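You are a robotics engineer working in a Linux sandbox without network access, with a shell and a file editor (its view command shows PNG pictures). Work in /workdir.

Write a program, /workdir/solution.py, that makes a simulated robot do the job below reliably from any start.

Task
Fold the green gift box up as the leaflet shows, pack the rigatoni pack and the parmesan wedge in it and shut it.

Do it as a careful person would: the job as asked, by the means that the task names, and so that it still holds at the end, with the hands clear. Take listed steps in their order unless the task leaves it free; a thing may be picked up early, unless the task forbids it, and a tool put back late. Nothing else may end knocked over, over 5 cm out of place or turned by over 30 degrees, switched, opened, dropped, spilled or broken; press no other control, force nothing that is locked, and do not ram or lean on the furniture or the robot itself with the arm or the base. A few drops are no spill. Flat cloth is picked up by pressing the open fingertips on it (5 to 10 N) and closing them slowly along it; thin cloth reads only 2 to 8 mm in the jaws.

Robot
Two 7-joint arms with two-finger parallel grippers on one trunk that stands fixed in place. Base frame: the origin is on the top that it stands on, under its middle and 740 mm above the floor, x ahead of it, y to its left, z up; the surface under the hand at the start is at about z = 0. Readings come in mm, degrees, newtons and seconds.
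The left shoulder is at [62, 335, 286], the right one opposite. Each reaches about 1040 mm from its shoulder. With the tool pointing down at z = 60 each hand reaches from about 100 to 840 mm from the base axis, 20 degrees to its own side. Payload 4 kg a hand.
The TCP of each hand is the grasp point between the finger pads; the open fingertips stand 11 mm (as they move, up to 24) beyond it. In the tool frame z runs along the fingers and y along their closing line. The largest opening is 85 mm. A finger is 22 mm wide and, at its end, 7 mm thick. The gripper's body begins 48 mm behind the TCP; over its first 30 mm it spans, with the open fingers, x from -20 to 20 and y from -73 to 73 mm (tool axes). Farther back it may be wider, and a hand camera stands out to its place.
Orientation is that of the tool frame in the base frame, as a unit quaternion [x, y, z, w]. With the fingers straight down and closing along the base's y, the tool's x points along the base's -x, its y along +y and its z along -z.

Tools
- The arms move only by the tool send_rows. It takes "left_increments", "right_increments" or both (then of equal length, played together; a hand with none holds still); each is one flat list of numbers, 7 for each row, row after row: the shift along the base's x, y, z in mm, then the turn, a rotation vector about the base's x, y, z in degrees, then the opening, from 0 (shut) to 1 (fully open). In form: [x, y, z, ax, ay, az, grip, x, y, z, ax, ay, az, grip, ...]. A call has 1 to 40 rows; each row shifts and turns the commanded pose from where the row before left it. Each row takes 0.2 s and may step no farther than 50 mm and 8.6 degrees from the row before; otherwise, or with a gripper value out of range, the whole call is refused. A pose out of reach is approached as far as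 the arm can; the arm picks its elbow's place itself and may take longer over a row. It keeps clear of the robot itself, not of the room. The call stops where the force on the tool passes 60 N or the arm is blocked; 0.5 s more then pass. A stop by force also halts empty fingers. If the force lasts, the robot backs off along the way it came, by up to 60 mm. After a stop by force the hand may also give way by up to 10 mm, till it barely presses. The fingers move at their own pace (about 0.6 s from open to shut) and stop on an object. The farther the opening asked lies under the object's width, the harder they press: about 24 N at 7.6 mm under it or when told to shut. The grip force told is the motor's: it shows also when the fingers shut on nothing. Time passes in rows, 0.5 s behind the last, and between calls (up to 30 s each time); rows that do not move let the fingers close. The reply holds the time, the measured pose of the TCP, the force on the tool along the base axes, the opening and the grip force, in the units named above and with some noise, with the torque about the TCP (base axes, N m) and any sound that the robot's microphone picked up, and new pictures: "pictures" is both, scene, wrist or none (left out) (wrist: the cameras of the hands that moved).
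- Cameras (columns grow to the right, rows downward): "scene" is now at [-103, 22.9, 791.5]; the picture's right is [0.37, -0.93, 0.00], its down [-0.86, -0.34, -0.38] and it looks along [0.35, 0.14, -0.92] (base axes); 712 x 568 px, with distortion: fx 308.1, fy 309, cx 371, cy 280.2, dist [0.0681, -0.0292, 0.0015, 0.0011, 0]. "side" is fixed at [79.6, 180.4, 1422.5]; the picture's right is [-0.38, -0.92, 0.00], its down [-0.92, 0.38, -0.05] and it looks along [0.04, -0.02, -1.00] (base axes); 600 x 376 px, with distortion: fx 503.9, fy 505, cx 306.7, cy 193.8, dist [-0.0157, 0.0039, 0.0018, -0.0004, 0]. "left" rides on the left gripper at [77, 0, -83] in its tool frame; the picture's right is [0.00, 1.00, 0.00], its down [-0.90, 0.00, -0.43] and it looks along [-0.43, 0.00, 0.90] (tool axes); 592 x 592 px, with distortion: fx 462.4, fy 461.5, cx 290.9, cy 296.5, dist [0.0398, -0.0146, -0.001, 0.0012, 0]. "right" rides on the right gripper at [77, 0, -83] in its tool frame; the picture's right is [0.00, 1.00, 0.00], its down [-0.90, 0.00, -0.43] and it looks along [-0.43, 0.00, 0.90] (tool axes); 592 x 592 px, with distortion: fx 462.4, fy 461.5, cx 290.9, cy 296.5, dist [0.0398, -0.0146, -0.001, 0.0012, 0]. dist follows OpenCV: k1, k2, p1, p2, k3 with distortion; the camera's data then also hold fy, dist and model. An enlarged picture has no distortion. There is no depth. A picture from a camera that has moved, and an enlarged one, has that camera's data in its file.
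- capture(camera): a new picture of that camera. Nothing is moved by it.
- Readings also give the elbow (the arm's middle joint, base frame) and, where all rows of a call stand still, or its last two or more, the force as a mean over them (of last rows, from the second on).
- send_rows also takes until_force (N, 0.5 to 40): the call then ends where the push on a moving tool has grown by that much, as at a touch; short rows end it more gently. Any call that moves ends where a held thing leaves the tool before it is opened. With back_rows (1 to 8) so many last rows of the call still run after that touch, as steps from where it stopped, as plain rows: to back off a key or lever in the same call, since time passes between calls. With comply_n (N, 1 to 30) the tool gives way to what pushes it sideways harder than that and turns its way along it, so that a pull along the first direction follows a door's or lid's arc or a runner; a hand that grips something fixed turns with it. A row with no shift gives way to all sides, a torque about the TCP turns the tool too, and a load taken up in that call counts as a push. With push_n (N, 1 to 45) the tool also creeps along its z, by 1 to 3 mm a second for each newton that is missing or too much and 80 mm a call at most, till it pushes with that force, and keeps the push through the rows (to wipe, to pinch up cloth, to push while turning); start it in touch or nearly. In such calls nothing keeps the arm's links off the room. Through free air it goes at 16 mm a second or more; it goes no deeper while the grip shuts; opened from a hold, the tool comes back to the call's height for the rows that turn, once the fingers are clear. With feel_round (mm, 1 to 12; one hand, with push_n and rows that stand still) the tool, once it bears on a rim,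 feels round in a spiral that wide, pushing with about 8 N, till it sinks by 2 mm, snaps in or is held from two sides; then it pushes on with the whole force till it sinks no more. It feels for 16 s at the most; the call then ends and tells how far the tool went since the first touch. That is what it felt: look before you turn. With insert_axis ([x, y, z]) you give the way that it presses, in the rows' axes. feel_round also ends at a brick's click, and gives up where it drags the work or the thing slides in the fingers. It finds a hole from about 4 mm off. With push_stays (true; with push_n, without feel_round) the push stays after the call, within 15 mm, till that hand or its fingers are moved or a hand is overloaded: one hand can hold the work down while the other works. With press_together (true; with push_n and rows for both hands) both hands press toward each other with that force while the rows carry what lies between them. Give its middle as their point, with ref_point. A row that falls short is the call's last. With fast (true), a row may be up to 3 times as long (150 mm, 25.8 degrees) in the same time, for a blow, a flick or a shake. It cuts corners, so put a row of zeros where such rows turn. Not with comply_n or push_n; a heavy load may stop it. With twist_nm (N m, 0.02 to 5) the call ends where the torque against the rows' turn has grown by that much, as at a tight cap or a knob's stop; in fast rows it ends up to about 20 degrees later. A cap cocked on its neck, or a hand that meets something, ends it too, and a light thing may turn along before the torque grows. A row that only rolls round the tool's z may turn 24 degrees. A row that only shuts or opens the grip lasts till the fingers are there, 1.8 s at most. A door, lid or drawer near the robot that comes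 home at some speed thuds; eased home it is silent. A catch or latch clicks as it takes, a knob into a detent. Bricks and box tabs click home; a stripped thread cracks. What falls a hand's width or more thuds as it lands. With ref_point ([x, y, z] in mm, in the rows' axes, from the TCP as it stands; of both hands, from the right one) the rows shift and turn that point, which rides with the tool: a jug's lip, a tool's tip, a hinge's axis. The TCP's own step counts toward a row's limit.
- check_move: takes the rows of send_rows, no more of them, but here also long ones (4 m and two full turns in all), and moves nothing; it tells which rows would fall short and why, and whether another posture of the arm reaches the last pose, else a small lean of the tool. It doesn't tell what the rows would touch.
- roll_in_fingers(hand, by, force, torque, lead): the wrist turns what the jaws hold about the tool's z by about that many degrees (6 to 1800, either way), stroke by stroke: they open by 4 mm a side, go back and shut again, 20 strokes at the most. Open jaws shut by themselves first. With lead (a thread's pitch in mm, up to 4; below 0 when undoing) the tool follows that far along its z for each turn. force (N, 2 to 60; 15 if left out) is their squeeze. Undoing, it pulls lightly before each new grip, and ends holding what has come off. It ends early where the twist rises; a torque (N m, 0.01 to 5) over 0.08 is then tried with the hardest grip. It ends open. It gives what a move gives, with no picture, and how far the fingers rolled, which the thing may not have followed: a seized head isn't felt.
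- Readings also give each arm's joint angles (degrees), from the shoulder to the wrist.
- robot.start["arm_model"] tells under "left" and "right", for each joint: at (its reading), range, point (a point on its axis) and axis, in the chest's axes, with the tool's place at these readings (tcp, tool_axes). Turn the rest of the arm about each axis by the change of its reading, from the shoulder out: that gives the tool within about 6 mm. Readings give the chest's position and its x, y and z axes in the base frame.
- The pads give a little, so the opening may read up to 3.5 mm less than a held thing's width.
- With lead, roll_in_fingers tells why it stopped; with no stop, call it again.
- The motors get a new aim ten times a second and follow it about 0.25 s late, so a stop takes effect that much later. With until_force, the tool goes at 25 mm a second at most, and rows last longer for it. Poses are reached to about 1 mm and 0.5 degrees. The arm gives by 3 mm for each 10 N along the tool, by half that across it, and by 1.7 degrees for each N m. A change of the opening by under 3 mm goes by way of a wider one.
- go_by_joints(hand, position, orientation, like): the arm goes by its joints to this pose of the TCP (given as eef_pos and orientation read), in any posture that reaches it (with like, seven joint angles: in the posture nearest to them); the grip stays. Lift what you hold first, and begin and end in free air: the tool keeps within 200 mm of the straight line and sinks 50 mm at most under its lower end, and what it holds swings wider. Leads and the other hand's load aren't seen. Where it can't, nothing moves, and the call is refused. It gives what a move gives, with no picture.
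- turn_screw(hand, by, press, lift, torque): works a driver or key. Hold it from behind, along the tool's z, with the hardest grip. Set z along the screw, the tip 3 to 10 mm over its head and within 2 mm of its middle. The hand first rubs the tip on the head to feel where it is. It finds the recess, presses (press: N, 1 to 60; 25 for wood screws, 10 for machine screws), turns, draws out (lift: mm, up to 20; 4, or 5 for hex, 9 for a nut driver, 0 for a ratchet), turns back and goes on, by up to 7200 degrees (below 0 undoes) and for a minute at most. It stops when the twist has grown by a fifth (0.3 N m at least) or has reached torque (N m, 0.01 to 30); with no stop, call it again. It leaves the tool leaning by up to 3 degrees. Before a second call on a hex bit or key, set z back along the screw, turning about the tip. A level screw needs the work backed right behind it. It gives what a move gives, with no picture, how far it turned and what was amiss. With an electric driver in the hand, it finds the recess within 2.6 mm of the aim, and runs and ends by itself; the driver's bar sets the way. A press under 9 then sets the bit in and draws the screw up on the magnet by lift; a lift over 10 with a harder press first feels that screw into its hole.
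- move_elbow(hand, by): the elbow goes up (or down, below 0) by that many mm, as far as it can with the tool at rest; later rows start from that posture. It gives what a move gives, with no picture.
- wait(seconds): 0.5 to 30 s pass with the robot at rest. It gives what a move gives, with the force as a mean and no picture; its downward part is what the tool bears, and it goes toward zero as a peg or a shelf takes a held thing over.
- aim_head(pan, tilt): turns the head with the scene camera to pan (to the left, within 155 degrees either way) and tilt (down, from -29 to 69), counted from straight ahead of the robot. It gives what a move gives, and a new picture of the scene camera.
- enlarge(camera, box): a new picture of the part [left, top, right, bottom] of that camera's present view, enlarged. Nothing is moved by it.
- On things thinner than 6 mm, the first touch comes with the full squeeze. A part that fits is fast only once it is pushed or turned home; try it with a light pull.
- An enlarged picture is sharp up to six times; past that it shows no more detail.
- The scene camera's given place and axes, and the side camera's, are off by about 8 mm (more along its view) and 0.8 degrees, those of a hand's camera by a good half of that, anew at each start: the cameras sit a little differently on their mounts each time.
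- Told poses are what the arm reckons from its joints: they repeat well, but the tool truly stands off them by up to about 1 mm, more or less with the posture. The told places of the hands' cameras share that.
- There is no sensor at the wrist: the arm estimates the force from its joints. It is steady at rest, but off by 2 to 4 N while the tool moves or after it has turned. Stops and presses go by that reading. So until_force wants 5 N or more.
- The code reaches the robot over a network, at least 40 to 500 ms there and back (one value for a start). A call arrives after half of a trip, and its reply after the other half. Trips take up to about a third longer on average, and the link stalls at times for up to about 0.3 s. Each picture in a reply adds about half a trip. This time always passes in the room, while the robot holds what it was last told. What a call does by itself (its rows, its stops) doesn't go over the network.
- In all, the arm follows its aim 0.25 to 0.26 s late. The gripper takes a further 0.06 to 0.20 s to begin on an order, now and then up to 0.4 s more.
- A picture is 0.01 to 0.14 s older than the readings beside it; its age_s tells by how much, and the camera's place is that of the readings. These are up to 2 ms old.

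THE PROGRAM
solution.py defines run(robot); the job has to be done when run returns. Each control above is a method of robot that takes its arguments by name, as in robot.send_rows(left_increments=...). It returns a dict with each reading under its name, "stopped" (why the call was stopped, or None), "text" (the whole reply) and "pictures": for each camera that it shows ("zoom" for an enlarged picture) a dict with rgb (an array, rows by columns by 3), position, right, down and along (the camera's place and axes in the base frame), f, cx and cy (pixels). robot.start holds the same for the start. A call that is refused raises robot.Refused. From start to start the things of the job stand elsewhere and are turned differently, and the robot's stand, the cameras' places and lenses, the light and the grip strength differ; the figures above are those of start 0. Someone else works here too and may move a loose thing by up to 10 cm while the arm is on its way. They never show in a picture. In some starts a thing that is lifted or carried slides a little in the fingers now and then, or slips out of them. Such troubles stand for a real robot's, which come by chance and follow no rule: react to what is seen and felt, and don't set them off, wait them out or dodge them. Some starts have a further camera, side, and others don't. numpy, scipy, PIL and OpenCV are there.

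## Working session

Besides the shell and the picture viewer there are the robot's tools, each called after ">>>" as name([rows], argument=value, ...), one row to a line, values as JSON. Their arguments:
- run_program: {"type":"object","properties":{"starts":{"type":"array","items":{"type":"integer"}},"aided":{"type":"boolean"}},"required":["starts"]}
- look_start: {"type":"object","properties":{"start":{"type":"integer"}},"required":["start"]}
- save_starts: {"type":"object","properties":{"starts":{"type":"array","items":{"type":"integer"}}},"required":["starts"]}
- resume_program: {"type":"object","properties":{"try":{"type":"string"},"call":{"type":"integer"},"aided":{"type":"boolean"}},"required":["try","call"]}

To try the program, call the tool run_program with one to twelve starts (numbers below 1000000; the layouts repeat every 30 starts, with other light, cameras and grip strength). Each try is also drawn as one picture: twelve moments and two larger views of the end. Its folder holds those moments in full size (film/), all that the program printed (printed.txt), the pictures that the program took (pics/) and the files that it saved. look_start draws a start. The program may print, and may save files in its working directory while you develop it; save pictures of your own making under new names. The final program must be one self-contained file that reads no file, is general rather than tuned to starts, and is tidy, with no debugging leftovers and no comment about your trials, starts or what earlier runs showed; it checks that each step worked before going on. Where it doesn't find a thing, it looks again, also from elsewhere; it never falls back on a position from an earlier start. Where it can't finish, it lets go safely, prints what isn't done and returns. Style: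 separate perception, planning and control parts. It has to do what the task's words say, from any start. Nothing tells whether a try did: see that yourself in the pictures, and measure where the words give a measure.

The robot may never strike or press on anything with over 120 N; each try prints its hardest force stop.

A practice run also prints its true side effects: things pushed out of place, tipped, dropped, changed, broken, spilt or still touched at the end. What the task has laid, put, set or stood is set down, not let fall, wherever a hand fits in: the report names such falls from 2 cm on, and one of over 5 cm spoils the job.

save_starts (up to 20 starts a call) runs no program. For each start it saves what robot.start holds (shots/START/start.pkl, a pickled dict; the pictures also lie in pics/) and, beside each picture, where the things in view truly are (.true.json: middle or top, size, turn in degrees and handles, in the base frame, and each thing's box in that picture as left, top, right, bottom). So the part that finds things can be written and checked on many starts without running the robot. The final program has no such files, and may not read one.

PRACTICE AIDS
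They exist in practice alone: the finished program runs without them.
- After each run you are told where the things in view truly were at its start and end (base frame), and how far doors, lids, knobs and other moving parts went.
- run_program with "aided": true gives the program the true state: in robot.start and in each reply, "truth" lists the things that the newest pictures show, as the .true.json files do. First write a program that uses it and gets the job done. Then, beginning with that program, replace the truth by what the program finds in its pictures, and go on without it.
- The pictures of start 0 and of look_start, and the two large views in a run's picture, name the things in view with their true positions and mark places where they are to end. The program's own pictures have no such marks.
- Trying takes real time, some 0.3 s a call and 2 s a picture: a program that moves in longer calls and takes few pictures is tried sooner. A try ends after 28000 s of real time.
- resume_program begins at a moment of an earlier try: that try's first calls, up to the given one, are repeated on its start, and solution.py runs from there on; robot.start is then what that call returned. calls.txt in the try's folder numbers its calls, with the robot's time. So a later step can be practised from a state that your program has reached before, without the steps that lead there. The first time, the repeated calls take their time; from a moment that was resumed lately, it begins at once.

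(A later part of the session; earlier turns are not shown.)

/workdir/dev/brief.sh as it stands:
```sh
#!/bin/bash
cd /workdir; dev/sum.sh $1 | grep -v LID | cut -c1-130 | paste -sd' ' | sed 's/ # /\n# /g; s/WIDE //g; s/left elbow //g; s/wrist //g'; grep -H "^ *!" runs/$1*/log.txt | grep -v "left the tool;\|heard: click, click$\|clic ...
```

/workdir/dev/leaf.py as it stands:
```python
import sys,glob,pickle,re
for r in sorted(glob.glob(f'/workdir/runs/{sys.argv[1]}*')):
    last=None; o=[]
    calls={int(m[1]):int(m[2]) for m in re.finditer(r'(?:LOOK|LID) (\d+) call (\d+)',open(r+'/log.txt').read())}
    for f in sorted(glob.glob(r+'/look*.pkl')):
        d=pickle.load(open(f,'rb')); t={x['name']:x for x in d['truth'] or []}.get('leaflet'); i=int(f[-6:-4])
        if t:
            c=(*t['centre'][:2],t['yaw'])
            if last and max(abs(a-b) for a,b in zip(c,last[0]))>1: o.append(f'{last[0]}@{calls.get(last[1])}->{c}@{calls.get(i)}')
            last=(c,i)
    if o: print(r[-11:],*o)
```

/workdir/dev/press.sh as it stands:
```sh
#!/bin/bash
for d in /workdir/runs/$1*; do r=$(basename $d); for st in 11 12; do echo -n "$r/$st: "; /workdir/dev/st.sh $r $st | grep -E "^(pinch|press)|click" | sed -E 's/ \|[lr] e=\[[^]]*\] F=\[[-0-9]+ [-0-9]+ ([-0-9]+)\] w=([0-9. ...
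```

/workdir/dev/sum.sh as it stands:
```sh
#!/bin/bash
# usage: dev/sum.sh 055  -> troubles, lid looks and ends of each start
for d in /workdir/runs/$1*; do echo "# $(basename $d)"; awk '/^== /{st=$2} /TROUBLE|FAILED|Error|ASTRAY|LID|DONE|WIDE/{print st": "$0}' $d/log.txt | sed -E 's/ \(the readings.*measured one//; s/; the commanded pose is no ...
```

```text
truly, at the end (base frame, mm): green gift box middle [295.0, -1.0, 2.0], turned -89.0 degrees; rigatoni pack middle [296.0, -5.0, 13.0], turned -89.0 degrees; green gift box inside top [299.0, -1.0, 3.0], turned -89.0 degrees; parmesan wedge middle [300.0, 10.0, 31.0], turned 92.0 degrees; green gift box left wall top middle [293.0, 84.0, 65.0], turned to 80.6 degrees (shut 90.0, open 0.0); green gift box right wall top middle [296.0, -87.0, 65.0], turned to 79.5 degrees (shut 90.0, open 0.0); green gift box left outer wall middle [293.0, 87.0, 33.0], turned to 89.6 degrees (shut 90.0, open 0.0); green gift box left inner wall middle [293.0, 80.0, 35.0], turned to 98.7 degrees (shut 90.0, open 0.0); green gift box left lid wing middle [295.0, 73.0, 39.0], turned to 95.1 degrees (shut 90.0, open 0.0); green gift box left front ear middle [263.0, 83.0, 32.0], turned to 89.5 degrees (shut 90.0, open 0.0); green gift box left back ear middle [323.0, 84.0, 31.0], turned to 89.5 degrees (shut 90.0, open 0.0); green gift box right outer wall middle [296.0, -90.0, 33.0], turned to 89.6 degrees (shut 90.0, open 0.0); green gift box right lid wing middle [297.0, -77.0, 39.0], turned to 92.8 degrees (shut 90.0, open 0.0); green gift box right inner wall middle [296.0, -83.0, 35.0], turned to 99.7 degrees (shut 90.0, open 0.0); green gift box right front ear middle [266.0, -87.0, 32.0], turned to 89.5 degrees (shut 90.0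, open 0.0); green gift box right back ear middle [326.0, -86.0, 31.0], turned to 89.5 degrees (shut 90.0, open 0.0)
truly, parts that move: green gift box tuck flap turns from 90 (shut) to 0 (open) degrees: -0 at the start, -6.9 to 120.7 on the way, 88.3 at the end; green gift box lid turns from 90 (shut) to 0 (open) degrees: -0 at the start, -41.5 to 91.4 on the way, 91.3 at the end; green gift box right lid wing turns from 90 (shut) to 0 (open) degrees: 0 at the start, 0 to 156.7 on the way, 92.8 at the end; green gift box left lid wing turns from 90 (shut) to 0 (open) degrees: 0 at the start, -3.3 to 159.4 on the way, 95.1 at the end; green gift box back wall turns from 90 (shut) to 0 (open) degrees: -0 at the start, -0.1 to 148.2 on the way, 91.2 at the end; green gift box right back ear turns from 90 (shut) to 0 (open) degrees: 0 at the start, -27.8 to 147.7 on the way, 89.5 at the end; green gift box left back ear turns from 90 (shut) to 0 (open) degrees: 0 at the start, -27.8 to 147.7 on the way, 89.5 at the end; green gift box right outer wall turns from 90 (shut) to 0 (open) degrees: -0 at the start, -0.1 to 90.5 on the way, 89.6 at the end
done 414

start 52: the program ran to its end; ended at 580 s after 181 calls; force stops 0; side effects: none; picture: runs/058_start52/film.png
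truly, at the start (base frame, mm): green gift box middle [135.0, 137.0, 2.0], turned -108.0 degrees; rigatoni pack middle [195.0, 451.0, 10.0], turned -147.0 degrees; green gift box inside top [139.0, 136.0, 3.0], turned -108.0 degrees; parmesan wedge middle [144.0, -143.0, 9.0], turned 147.0 degrees; leaflet middle [533.0, 152.0, 133.0], turned -90.0 degrees; green gift box tuck flap middle [373.0, 62.0, 2.0], turned to -0.0 degrees (shut 90.0, open 0.0); green gift box lid middle [297.0, 86.0, 2.0], turned to -0.0 degrees (shut 90.0, open 0.0); green gift box right lid wing middle [267.0, -9.0, 2.0], turned to 0.0 degrees (shut 90.0, open 0.0); green gift box left lid wing middle [327.0, 182.0, 2.0], turned to 0.0 degrees (shut 90.0, open 0.0); green gift box back wall middle [217.0, 111.0, 2.0], turned to -0.0 degrees (shut 90.0, open 0.0); green gift box right back ear middle [182.0, 8.0, 2.0], turned to 0.0 degrees (shut 90.0, open 0.0); green gift box left back ear middle [248.0, 216.0, 2.0], turned to 0.0 degrees (shut 90.0, open 0.0); green gift box right outer wall middle [99.0, 23.0, 2.0], turned to -0.0 degrees (shut 90.0, open 0.0); green gift box right wall top middle [88.0, -10.0, 2.0], turned to 0.0 degrees (shut 90.0, open 0.0); green gift box left outer wall middle [171.0, 252.0, 2.0], turned to -0.0 degrees (shut 90.0, open 0.0); green gift box right inner wall middle [78.0, -43.0, 2.0], turned to 0.0 degrees (shut 90.0, open 0.0)
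truly, at the end (base frame, mm): green gift box middle [135.0, 137.0, 2.0], turned -108.0 degrees; rigatoni pack middle [195.0, 451.0, 10.0], turned -147.0 degrees; green gift box inside top [139.0, 136.0, 3.0], turned -108.0 degrees; parmesan wedge middle [144.0, -143.0, 9.0], turned 147.0 degrees; green gift box left back ear middle [248.0, 216.0, 2.0], turned to 0.0 degrees (shut 90.0, open 0.0); green gift box left lid wing middle [327.0, 182.0, 2.0], turned to 0.0 degrees (shut 90.0, open 0.0); green gift box left outer wall middle [171.0, 252.0, 2.0], turned to -0.0 degrees (shut 90.0, open 0.0); green gift box back wall middle [217.0, 111.0, 2.0], turned to -0.0 degrees (shut 90.0, open 0.0); green gift box left wall top middle [182.0, 285.0, 2.0], turned to 0.0 degrees (shut 90.0, open 0.0); green gift box lid middle [297.0, 86.0, 2.0], turned to -0.0 degrees (shut 90.0, open 0.0); green gift box left inner wall middle [192.0, 318.0, 2.0], turned to 0.0 degrees (shut 90.0, open 0.0); green gift box tuck flap middle [373.0, 62.0, 2.0], turned to -0.0 degrees (shut 90.0, open 0.0); leaflet middle [533.0, 152.0, 133.0], turned -90.0 degrees; green gift box left front ear middle [88.0, 266.0, 2.0], turned to -0.0 degrees (shut 90.0, open 0.0); green gift box right lid wing middle [267.0, -9.0, 2.0], turned to 0.0 degrees (shut 90.0, open 0.0); green gift box right back ear middle [182.0, 8.0, 2.0], turned to 0.0 degrees (shut 90.0, open 0.0)
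truly, parts that move: green gift box tuck flap turns from 90 (shut) to 0 (open) degrees: -0 at the start, -0 to -0 on the way, -0 at the end; green gift box lid turns from 90 (shut) to 0 (open) degrees: -0 at the start, -0 to -0 on the way, -0 at the end; green gift box right lid wing turns from 90 (shut) to 0 (open) degrees: 0 at the start, 0 to 0 on the way, 0 at the end; green gift box left lid wing turns from 90 (shut) to 0 (open) degrees: 0 at the start, 0 to 0 on the way, 0 at the end; green gift box back wall turns from 90 (shut) to 0 (open) degrees: -0 at the start, -0 to -0 on the way, -0 at the end; green gift box right back ear turns from 90 (shut) to 0 (open) degrees: 0 at the start, 0 to 0 on the way, 0 at the end; green gift box left back ear turns from 90 (shut) to 0 (open) degrees: 0 at the start, 0 to 0 on the way, 0 at the end; green gift box right outer wall turns from 90 (shut) to 0 (open) degrees: -0 at the start, -0 to -0 on the way, -0 at the end
take the parmesan wedge out of the blank's way: the parmesan wedge could not be closed in on
take the parmesan wedge out of the blank's way: the parmesan wedge could not be closed in on
take the parmesan wedge out of the blank's way: the parmesan wedge could not be closed in on
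take the parmesan wedge out of the blank's way: the parmesan wedge could not be closed in on
FAILED 2 take the parmesan wedge out of the blank's way call 178

start 53: the program ran to its end; ended at 1273 s after 438 calls; force stops 0; side effects: none; picture: runs/058_start53/film.png
truly, at the start (base frame, mm): green gift box middle [62.0, 170.0, 2.0], turned -74.0 degrees; rigatoni pack middle [354.0, 444.0, 10.0], turned 5.0 degrees; green gift box inside top [66.0, 171.0, 3.0], turned -74.0 degrees; parmesan wedge middle [312.0, -145.0, 9.0], turned -100.0 degrees; leaflet middle [520.0, 135.0, 133.0], turned -91.0 degrees; green gift box right lid wing middle [253.0, 121.0, 2.0], turned to 0.0 degrees (shut 90.0, open 0.0); green gift box tuck flap middle [302.0, 240.0, 2.0], turned to -0.0 degrees (shut 90.0, open 0.0); green gift box lid middle [225.0, 217.0, 2.0], turned to -0.0 degrees (shut 90.0, open 0.0); green gift box right back ear middle [173.0, 89.0, 2.0], turned to 0.0 degrees (shut 90.0, open 0.0); green gift box back wall middle [144.0, 194.0, 2.0], turned to -0.0 degrees (shut 90.0, open 0.0); green gift box left lid wing middle [197.0, 313.0, 2.0], turned to 0.0 degrees (shut 90.0, open 0.0); green gift box right inner wall middle [115.0, -12.0, 2.0], turned to 0.0 degrees (shut 90.0, open 0.0); green gift box right wall top middle [106.0, 21.0, 2.0], turned to 0.0 degrees (shut 90.0, open 0.0); green gift box right outer wall middle [96.0, 54.0, 2.0], turned to -0.0 degrees (shut 90.0, open 0.0)
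truly, at the end (base frame, mm): green gift box middle [296.0, 0.0, 2.0], turned -90.0 degrees; rigatoni pack middle [299.0, 1.0, 13.0], turned 92.0 degrees; green gift box inside top [300.0, 0.0, 3.0], turned -90.0 degrees; parmesan wedge middle [300.0, -8.0, 31.0], turned -90.0 degrees; green gift box left wall top middle [296.0, 85.0, 65.0], turned to 83.2 degrees (shut 90.0, open 0.0); green gift box right wall top middle [296.0, -85.0, 65.0], turned to 86.6 degrees (shut 90.0, open 0.0); green gift box left outer wall middle [296.0, 88.0, 33.0], turned to 89.6 degrees (shut 90.0, open 0.0); green gift box left lid wing middle [297.0, 75.0, 39.0], turned to 94.8 degrees (shut 90.0, open 0.0); green gift box left front ear middle [265.0, 85.0, 32.0], turned to 89.5 degrees (shut 90.0, open 0.0); green gift box left inner wall middle [296.0, 81.0, 34.0], turned to 96.1 degrees (shut 90.0, open 0.0); green gift box left back ear middle [325.0, 85.0, 31.0], turned to 89.5 degrees (shut 90.0, open 0.0); green gift box right outer wall middle [296.0, -89.0, 33.0], turned to 89.6 degrees (shut 90.0, open 0.0); green gift box right lid wing middle [297.0, -75.0, 39.0], turned to 94.6 degrees (shut 90.0, open 0.0); green gift box right front ear middle [265.0, -85.0, 32.0], turned to 89.5 degrees (shut 90.0, open 0.0); green gift box right inner wall middle [296.0, -82.0, 34.0], turned to 92.8 degrees (shut 90.0, open 0.0); green gift box right back ear middle [325.0, -85.0, 31.0], turned to 89.5 degrees (shut 90.0, open 0.0)
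truly, parts that move: green gift box right lid wing turns from 90 (shut) to 0 (open) degrees: 0 at the start, -1.4 to 159 on the way, 94.6 at the end; green gift box tuck flap turns from 90 (shut) to 0 (open) degrees: -0 at the start, -5.9 to 116.3 on the way, 88.3 at the end; green gift box lid turns from 90 (shut) to 0 (open) degrees: -0 at the start, -43.4 to 91.3 on the way, 91.3 at the end; green gift box right back ear turns from 90 (shut) to 0 (open) degrees: 0 at the start, -30.8 to 146.1 on the way, 89.5 at the end; green gift box back wall turns from 90 (shut) to 0 (open) degrees: -0 at the start, -0.1 to 148.9 on the way, 91.2 at the end; green gift box left lid wing turns from 90 (shut) to 0 (open) degrees: 0 at the start, 0 to 159.4 on the way, 94.8 at the end; green gift box right inner wall turns from 90 (shut) to 0 (open) degrees: 0 at the start, 0 to 140 on the way, 92.8 at the end; green gift box right wall top turns from 90 (shut) to 0 (open) degrees: 0 at the start, -0.8 to 89.1 on the way, 86.6 at the end
done 437

start 55: the program ran to its end; ended at 1177 s after 465 calls; force stops 0; side effects: none; picture: runs/058_start55/film.png
truly, at the start (base frame, mm): green gift box middle [118.0, -140.0, 2.0], turned -76.0 degrees; rigatoni pack middle [265.0, 148.0, 10.0], turned 104.0 degrees; green gift box inside top [121.0, -139.0, 3.0], turned -76.0 degrees; parmesan wedge middle [322.0, -323.0, 9.0], turned 74.0 degrees; leaflet middle [515.0, -27.0, 133.0], turned -92.0 degrees; green gift box tuck flap middle [360.0, -81.0, 2.0], turned to -0.0 degrees (shut 90.0, open 0.0); green gift box lid middle [282.0, -100.0, 2.0], turned to -0.0 degrees (shut 90.0, open 0.0); green gift box right lid wing middle [306.0, -197.0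, 2.0], turned to 0.0 degrees (shut 90.0, open 0.0); green gift box left lid wing middle [259.0, -2.0, 2.0], turned to 0.0 degrees (shut 90.0, open 0.0); green gift box right inner wall middle [162.0, -323.0, 2.0], turned to 0.0 degrees (shut 90.0, open 0.0)
truly, at the end (base frame, mm): green gift box middle [300.0, -1.0, 2.0], turned -90.0 degrees; rigatoni pack middle [303.0, 0.0, 13.0], turned -90.0 degrees; green gift box inside top [304.0, -1.0, 3.0], turned -90.0 degrees; parmesan wedge middle [303.0, 17.0, 31.0], turned 91.0 degrees; green gift box left wall top middle [301.0, 84.0, 65.0], turned to 81.1 degrees (shut 90.0, open 0.0); green gift box right wall top middle [300.0, -86.0, 65.0], turned to 78.9 degrees (shut 90.0, open 0.0); green gift box left outer wall middle [301.0, 88.0, 33.0], turned to 89.6 degrees (shut 90.0, open 0.0); green gift box left front ear middle [270.0, 84.0, 32.0], turned to 89.5 degrees (shut 90.0, open 0.0); green gift box left inner wall middle [301.0, 81.0, 35.0], turned to 98.2 degrees (shut 90.0, open 0.0); green gift box left lid wing middle [302.0, 74.0, 39.0], turned to 95.1 degrees (shut 90.0, open 0.0); green gift box left back ear middle [330.0, 84.0, 31.0], turned to 89.5 degrees (shut 90.0, open 0.0); green gift box right outer wall middle [300.0, -89.0, 33.0], turned to 89.7 degrees (shut 90.0, open 0.0); green gift box right lid wing middle [301.0, -76.0, 39.0], turned to 93.9 degrees (shut 90.0, open 0.0); green gift box right front ear middle [269.0, -86.0, 32.0], turned to 89.5 degrees (shut 90.0, open 0.0); green gift box right inner wall middle [300.0, -82.0, 35.0], turned to 100.4 degrees (shut 90.0, open 0.0); green gift box right back ear middle [330.0, -86.0, 31.0], turned to 89.5 degrees (shut 90.0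, open 0.0)
truly, parts that move: green gift box tuck flap turns from 90 (shut) to 0 (open) degrees: -0 at the start, -7.7 to 116.5 on the way, 88.3 at the end; green gift box lid turns from 90 (shut) to 0 (open) degrees: -0 at the start, -43.9 to 91.3 on the way, 91.3 at the end; green gift box right lid wing turns from 90 (shut) to 0 (open) degrees: 0 at the start, -1.5 to 157.5 on the way, 93.9 at the end; green gift box left lid wing turns from 90 (shut) to 0 (open) degrees: 0 at the start, 0 to 160.1 on the way, 95.1 at the end; green gift box right inner wall turns from 90 (shut) to 0 (open) degrees: 0 at the start, 0 to 139.4 on the way, 100.4 at the end; green gift box left back ear turns from 90 (shut) to 0 (open) degrees: 0 at the start, -27.8 to 149 on the way, 89.5 at the end; green gift box left inner wall turns from 90 (shut) to 0 (open) degrees: 0 at the start, -0.2 to 134 on the way, 98.2 at the end; green gift box left wall top turns from 90 (shut) to 0 (open) degrees: 0 at the start, 0 to 82.4 on the way, 81.1 at the end
done 464

start 56: the program ran to its end; ended at 1345 s after 478 calls; force stops 0; side effects: none; picture: runs/058_start56/film.png
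truly, at the start (base frame, mm): green gift box middle [65.0, -173.0, 2.0], turned -86.0 degrees; rigatoni pack middle [395.0, 155.0, 10.0], turned 17.0 degrees; green gift box inside top [69.0, -173.0, 3.0], turned -86.0 degrees; parmesan wedge middle [262.0, -402.0, 9.0], turned 26.0 degrees; leaflet middle [505.0, -201.0, 133.0], turned -85.0 degrees; green gift box tuck flap middle [314.0, -154.0, 2.0], turned to -0.0 degrees (shut 90.0, open 0.0); green gift box left lid wing middle [227.0, -60.0, 2.0], turned to 0.0 degrees (shut 90.0, open 0.0); green gift box lid middle [234.0, -160.0, 2.0], turned to -0.0 degrees (shut 90.0, open 0.0); green gift box right lid wing middle [242.0, -260.0, 2.0], turned to 0.0 degrees (shut 90.0, open 0.0); green gift box back wall middle [151.0, -166.0, 2.0], turned to -0.0 degrees (shut 90.0, open 0.0); green gift box left back ear middle [141.0, -58.0, 2.0], turned to 0.0 degrees (shut 90.0, open 0.0)
truly, at the end (base frame, mm): green gift box middle [301.0, -1.0, 2.0], turned -90.0 degrees; rigatoni pack middle [303.0, -2.0, 13.0], turned 89.0 degrees; green gift box inside top [305.0, -1.0, 3.0], turned -90.0 degrees; parmesan wedge middle [304.0, 18.0, 31.0], turned 89.0 degrees; green gift box left wall top middle [301.0, 84.0, 65.0], turned to 79.4 degrees (shut 90.0, open 0.0); green gift box right wall top middle [300.0, -86.0, 65.0], turned to 79.0 degrees (shut 90.0, open 0.0); green gift box left outer wall middle [301.0, 88.0, 33.0], turned to 89.6 degrees (shut 90.0, open 0.0); green gift box left front ear middle [270.0, 84.0, 32.0], turned to 89.5 degrees (shut 90.0, open 0.0); green gift box left inner wall middle [301.0, 80.0, 35.0], turned to 99.8 degrees (shut 90.0, open 0.0); green gift box left lid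 wing middle [302.0, 74.0, 39.0], turned to 95.5 degrees (shut 90.0, open 0.0); green gift box left back ear middle [330.0, 84.0, 31.0], turned to 89.5 degrees (shut 90.0, open 0.0); green gift box right outer wall middle [300.0, -89.0, 33.0], turned to 89.7 degrees (shut 90.0, open 0.0); green gift box right lid wing middle [301.0, -76.0, 39.0], turned to 94.4 degrees (shut 90.0, open 0.0); green gift box right front ear middle [269.0, -86.0, 32.0], turned to 89.5 degrees (shut 90.0, open 0.0); green gift box right inner wall middle [300.0, -82.0, 35.0], turned to 100.2 degrees (shut 90.0, open 0.0); green gift box right back ear middle [330.0, -86.0, 31.0], turned to 89.5 degrees (shut 90.0, open 0.0)
truly, parts that move: green gift box tuck flap turns from 90 (shut) to 0 (open) degrees: -0 at the start, -7.5 to 121.7 on the way, 88.3 at the end; green gift box left lid wing turns from 90 (shut) to 0 (open) degrees: 0 at the start, -0.2 to 161 on the way, 95.5 at the end; green gift box lid turns from 90 (shut) to 0 (open) degrees: -0 at the start, -41.2 to 91.3 on the way, 91.3 at the end; green gift box right lid wing turns from 90 (shut) to 0 (open) degrees: 0 at the start, -0.5 to 159.2 on the way, 94.4 at the end; green gift box back wall turns from 90 (shut) to 0 (open) degrees: -0 at the start, -0.1 to 148.2 on the way, 91.2 at the end; green gift box left back ear turns from 90 (shut) to 0 (open) degrees: 0 at the start, -27.8 to 150.9 on the way, 89.5 at the end; green gift box left inner wall turns from 90 (shut) to 0 (open) degrees: 0 at the start, 0 to 139.3 on the way, 99.8 at the end; green gift box left outer wall turns from 90 (shut) to 0 (open) degrees: -0 at the start, -0.1 to 90.5 on the way, 89.6 at the end
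fold the left ears: it found no way there; nothing moved
done 477

start 58: the program ran to its end; ended at 777 s after 319 calls; force stops 0; side effects: none; picture: runs/058_start58/film.png
truly, at the start (base frame, mm): green gift box middle [91.0, -164.0, 2.0], turned -76.0 degrees; rigatoni pack middle [400.0, 57.0, 10.0], turned -6.0 degrees; green gift box inside top [95.0, -163.0, 3.0], turned -76.0 degrees; parmesan wedge middle [254.0, -401.0, 9.0], turned -39.0 degrees; green gift box tuck flap middle [334.0, -104.0, 2.0], turned to -0.0 degrees (shut 90.0, open 0.0); green gift box left lid wing middle [232.0, -26.0, 2.0], turned to 0.0 degrees (shut 90.0, open 0.0); green gift box lid middle [256.0, -123.0, 2.0], turned to -0.0 degrees (shut 90.0, open 0.0); leaflet middle [531.0, -246.0, 133.0], turned -89.0 degrees; green gift box right lid wing middle [280.0, -220.0, 2.0], turned to 0.0 degrees (shut 90.0, open 0.0); green gift box left back ear middle [147.0, -38.0, 2.0], turned to 0.0 degrees (shut 90.0, open 0.0); green gift box back wall middle [175.0, -143.0, 2.0], turned to -0.0 degrees (shut 90.0, open 0.0); green gift box right back ear middle [199.0, -249.0, 2.0], turned to 0.0 degrees (shut 90.0, open 0.0); green gift box left outer wall middle [63.0, -47.0, 2.0], turned to -0.0 degrees (shut 90.0, open 0.0); green gift box left inner wall middle [46.0, 20.0, 2.0], turned to 0.0 degrees (shut 90.0, open 0.0); green gift box right outer wall middle [120.0, -280.0, 2.0], turned to -0.0 degrees (shut 90.0, open 0.0)
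truly, at the end (base frame, mm): green gift box middle [272.0, 54.0, 2.0], turned -90.0 degrees; rigatoni pack middle [330.0, 363.0, 10.0], turned 35.0 degrees; green gift box inside top [276.0, 54.0, 3.0], turned -90.0 degrees; parmesan wedge middle [254.0, -401.0, 9.0], turned -39.0 degrees; green gift box left lid wing middle [377.0, 154.0, 100.0], turned to 0.1 degrees (shut 90.0, open 0.0); green gift box tuck flap middle [393.0, 54.0, 178.0], turned to -6.6 degrees (shut 90.0, open 0.0); green gift box left back ear middle [346.0, 163.0, 24.0], turned to 0.1 degrees (shut 90.0, open 0.0); green gift box lid middle [377.0, 54.0, 99.0], turned to 33.9 degrees (shut 90.0, open 0.0); green gift box left wall top middle [272.0, 209.0, 2.0], turned to 0.1 degrees (shut 90.0, open 0.0); green gift box left inner wall middle [272.0, 243.0, 2.0], turned to 0.1 degrees (shut 90.0, open 0.0); green gift box left outer wall middle [272.0, 174.0, 2.0], turned to 0.3 degrees (shut 90.0, open 0.0); green gift box right lid wing middle [378.0, -46.0, 100.0], turned to -0.2 degrees (shut 90.0, open 0.0); green gift box right inner wall middle [272.0, -135.0, 2.0], turned to 0.6 degrees (shut 90.0, open 0.0); green gift box left front ear middle [188.0, 163.0, 2.0], turned to 0.3 degrees (shut 90.0, open 0.0); green gift box right wall top middle [272.0, -101.0, 2.0], turned to -0.7 degrees (shut 90.0, open 0.0); green gift box back wall middle [348.0, 54.0, 25.0], turned to 47.0 degrees (shut 90.0, open 0.0)
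truly, parts that move: green gift box tuck flap turns from 90 (shut) to 0 (open) degrees: -0 at the start, -45.1 to 113.5 on the way, -6.6 at the end; green gift box left lid wing turns from 90 (shut) to 0 (open) degrees: 0 at the start, 0 to 0.1 on the way, 0.1 at the end; green gift box lid turns from 90 (shut) to 0 (open) degrees: -0 at the start, -0 to 63.3 on the way, 33.9 at the end; green gift box right lid wing turns from 90 (shut) to 0 (open) degrees: 0 at the start, -10.7 to 1.2 on the way, -0.2 at the end; green gift box left back ear turns from 90 (shut) to 0 (open) degrees: 0 at the start, 0 to 0.1 on the way, 0.1 at the end; green gift box back wall turns from 90 (shut) to 0 (open) degrees: -0 at the start, -0.1 to 90.3 on the way, 47 at the end; green gift box right back ear turns from 90 (shut) to 0 (open) degrees: 0 at the start, 0 to 0.3 on the way, 0.2 at the end; green gift box left outer wall turns from 90 (shut) to 0 (open) degrees: -0 at the start, -0 to 0.5 on the way, 0.3 at the end
fold the back wall: the back wall does not stand
fold the back wall: the back wall does not stand
fold the back wall: the back wall does not stand
fold the back wall: the back wall does not stand
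FAILED 6 fold the back wall call 318

start 59: the program ran to its end; ended at 1172 s after 438 calls; force stops 0; side effects: none; picture: runs/058_start59/film.png
truly, at the start (base frame, mm): green gift box middle [100.0, 176.0, 2.0], turned -82.0 degrees; rigatoni pack middle [367.0, 356.0, 10.0], turned 12.0 degrees; green gift box inside top [104.0, 176.0, 3.0], turned -82.0 degrees; parmesan wedge middle [275.0, -83.0, 9.0], turned 1.0 degrees; leaflet middle [516.0, 63.0, 133.0], turned -88.0 degrees; green gift box right lid wing middle [282.0, 100.0, 2.0], turned to 0.0 degrees (shut 90.0, open 0.0); green gift box tuck flap middle [347.0, 211.0, 2.0], turned to -0.0 degrees (shut 90.0, open 0.0); green gift box right back ear middle [199.0, 80.0, 2.0], turned to 0.0 degrees (shut 90.0, open 0.0); green gift box lid middle [268.0, 200.0, 2.0], turned to -0.0 degrees (shut 90.0, open 0.0); green gift box back wall middle [185.0, 188.0, 2.0], turned to -0.0 degrees (shut 90.0, open 0.0); green gift box right wall top middle [122.0, 23.0, 2.0], turned to 0.0 degrees (shut 90.0, open 0.0); green gift box right inner wall middle [127.0, -11.0, 2.0], turned to 0.0 degrees (shut 90.0, open 0.0); green gift box right outer wall middle [117.0, 57.0, 2.0], turned to -0.0 degrees (shut 90.0, open 0.0); green gift box left lid wing middle [254.0, 299.0, 2.0], turned to 0.0 degrees (shut 90.0, open 0.0); green gift box left back ear middle [168.0, 295.0, 2.0], turned to 0.0 degrees (shut 90.0, open 0.0)
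truly, at the end (base frame, mm): green gift box middle [301.0, -2.0, 2.0], turned -90.0 degrees; rigatoni pack middle [304.0, -1.0, 13.0], turned 90.0 degrees; green gift box inside top [305.0, -2.0, 3.0], turned -90.0 degrees; parmesan wedge middle [304.0, -16.0, 31.0], turned -91.0 degrees; green gift box left wall top middle [301.0, 83.0, 65.0], turned to 84.7 degrees (shut 90.0, open 0.0); green gift box right wall top middle [301.0, -87.0, 65.0], turned to 79.1 degrees (shut 90.0, open 0.0); green gift box left outer wall middle [301.0, 86.0, 33.0], turned to 89.6 degrees (shut 90.0, open 0.0); green gift box left front ear middle [270.0, 83.0, 32.0], turned to 89.5 degrees (shut 90.0, open 0.0); green gift box left lid wing middle [302.0, 73.0, 39.0], turned to 94.1 degrees (shut 90.0, open 0.0); green gift box left inner wall middle [301.0, 79.0, 34.0], turned to 94.7 degrees (shut 90.0, open 0.0); green gift box left back ear middle [331.0, 83.0, 31.0], turned to 89.5 degrees (shut 90.0, open 0.0); green gift box right outer wall middle [301.0, -91.0, 33.0], turned to 89.7 degrees (shut 90.0, open 0.0); green gift box right front ear middle [270.0, -87.0, 32.0], turned to 89.5 degrees (shut 90.0, open 0.0); green gift box right lid wing middle [302.0, -77.0, 39.0], turned to 95.0 degrees (shut 90.0, open 0.0); green gift box right inner wall middle [301.0, -84.0, 35.0], turned to 100.1 degrees (shut 90.0, open 0.0); green gift box right back ear middle [330.0, -87.0, 31.0], turned to 89.5 degrees (shut 90.0, open 0.0)
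truly, parts that move: green gift box right lid wing turns from 90 (shut) to 0 (open) degrees: 0 at the start, 0 to 159.8 on the way, 95 at the end; green gift box tuck flap turns from 90 (shut) to 0 (open) degrees: -0 at the start, -8.1 to 118.3 on the way, 88.3 at the end; green gift box right back ear turns from 90 (shut) to 0 (open) degrees: 0 at the start, -27.8 to 147.9 on the way, 89.5 at the end; green gift box lid turns from 90 (shut) to 0 (open) degrees: -0 at the start, -42 to 91.3 on the way, 91.3 at the end; green gift box back wall turns from 90 (shut) to 0 (open) degrees: -0 at the start, -0.1 to 148.1 on the way, 91.2 at the end; green gift box right wall top turns from 90 (shut) to 0 (open) degrees: 0 at the start, 0 to 81.2 on the way, 79.1 at the end; green gift box right inner wall turns from 90 (shut) to 0 (open) degrees: 0 at the start, 0 to 139.8 on the way, 100.1 at the end; green gift box right outer wall turns from 90 (shut) to 0 (open) degrees: -0 at the start, -0.1 to 90.5 on the way, 89.7 at the end
done 437
```

```bash
cd /workdir; ls; wc -l src/*.py
```

```text
dev
pics
runs
shots
solution.py
src
start0
  194 src/control.py
   23 src/head.py
  367 src/job.py
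  133 src/model.py
  224 src/plan.py
  332 src/sight.py
  460 src/steps.py
 1733 total
```

```bash
cd /workdir; dev/brief.sh 058 | cut -c1-220 | head -120
```

```text
# 058_start42 : 1 371 577 12: TROUBLE stopped in row 4 (left hand): the arm was blocked (arm near the robot's body) t=741 12: TROUBLE stopped in row 4 (right hand): the force on the tool passed its limit at 60 N t=796 12
# 058_start43 : 1 503 336 0: 2 426 209 4: 59 364 349 7: TROUBLE stopped in row 3 (left hand): the force on the tool passed its limit at 60 N t=266 12: TROUBLE stopped in row 4 (right hand): the force on the tool passed i
# 058_start45 : 1 337 507 3: 54 362 163 10: TROUBLE it found no way there; nothing moved t=613 17: DONE
# 058_start46 0: ASTRAY -1 [-66.4 0.8 -92.7 123.3 1. 56.9 -26.8] [ 29.8 8. 0. 127. 0. 45. -29.8] 0: ASTRAY -1 [-61.6 1.5 -88.6 123.1 1.7 57.1 -27.9] [ 29.8 8. 0. 127. 0. 45. -29.8] 0: ASTRAY -1 [-60.5 1.7 -87.7 123.2 1.9
# 058_start47 17: DONE
# 058_start49 : 1 348 542 3: 47 361 159 13: 282 391 579 13: 284 448 556 13: 286 494 543 17: DONE
# 058_start52 : 1 335 514 2: TROUBLE the parmesan wedge could not be closed in on t=149 2: TROUBLE the parmesan wedge could not be closed in on t=285 2: TROUBLE the parmesan wedge could not be closed in on t=420 2: TROUB
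# 058_start53 : 1 392 612 13: 309 336 444 17: DONE
# 058_start55 17: DONE
# 058_start56 9: TROUBLE it found no way there; nothing moved t=551 17: DONE
# 058_start58 6: TROUBLE the back wall does not stand t=280 6: TROUBLE the back wall does not stand t=450 6: TROUBLE the back wall does not stand t=610 6: TROUBLE the back wall does not stand t=773 6: FAILED
# 058_start59 : 1 376 565 17: DONE
058_start42 289 send_rows stopped in row 4 (left hand): the arm was blocked (arm near the robot's body); the commanded pose is now the measured one
058_start42 312 send_rows stopped in row 4 (right hand): the force on the tool passed its limit at 60 N (the readings are from after the stop); the commanded pose is now 
058_start42 341 send_rows stopped in row 1 (left hand): the force on the tool passed its limit at 65 N (the readings are from after the stop); the commanded pose is now t
058_start43 116 send_rows stopped in row 3 (left hand): the force on the tool passed its limit at 60 N (the readings are from after the stop); the commanded pose is now t
058_start43 280 send_rows stopped in row 4 (right hand): the force on the tool passed its limit at 60 N (the readings are from after the stop); the commanded pose is now 
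058_start43 (504.0, 54.0, -88.0)@87->(506.0, 53.0, -89.0)@337
058_start47 (507.0, 0.0, -85.0)@105->(511.0, -1.0, -86.0)@355
058_start56 (505.0, -201.0, -85.0)@70->(507.0, -199.0, -85.0)@208
058_start42/11: pinch F4 w15.1 rS44;pinch F-7 w13.3 rS50;7 9 F22 w10.8 rS70;3 9 F31 w10.8 ;CLICK;-1 9 F38 w10.4 rS91
058_start42/12: pinch F3 w15.5 lS41;pinch F-8 w13.0 lS50;pinch F3 w52.9 lS56;pinch F3 w52.6 lS54;pinch F2 w52.6 ;7 9 F57 w72.0 lS98;pinch F3 w11.2 lS69;CLICK;7 9 F14 w10.4 lS82
058_start47/12: pinch F-1 w12.8 lS49;7 9 F26 w12.1;3 9 F34 w11.2 lS59;-1 9 F42 w11.2 lS62;CLICK;-1 4 F25 w10.4 lS83
```

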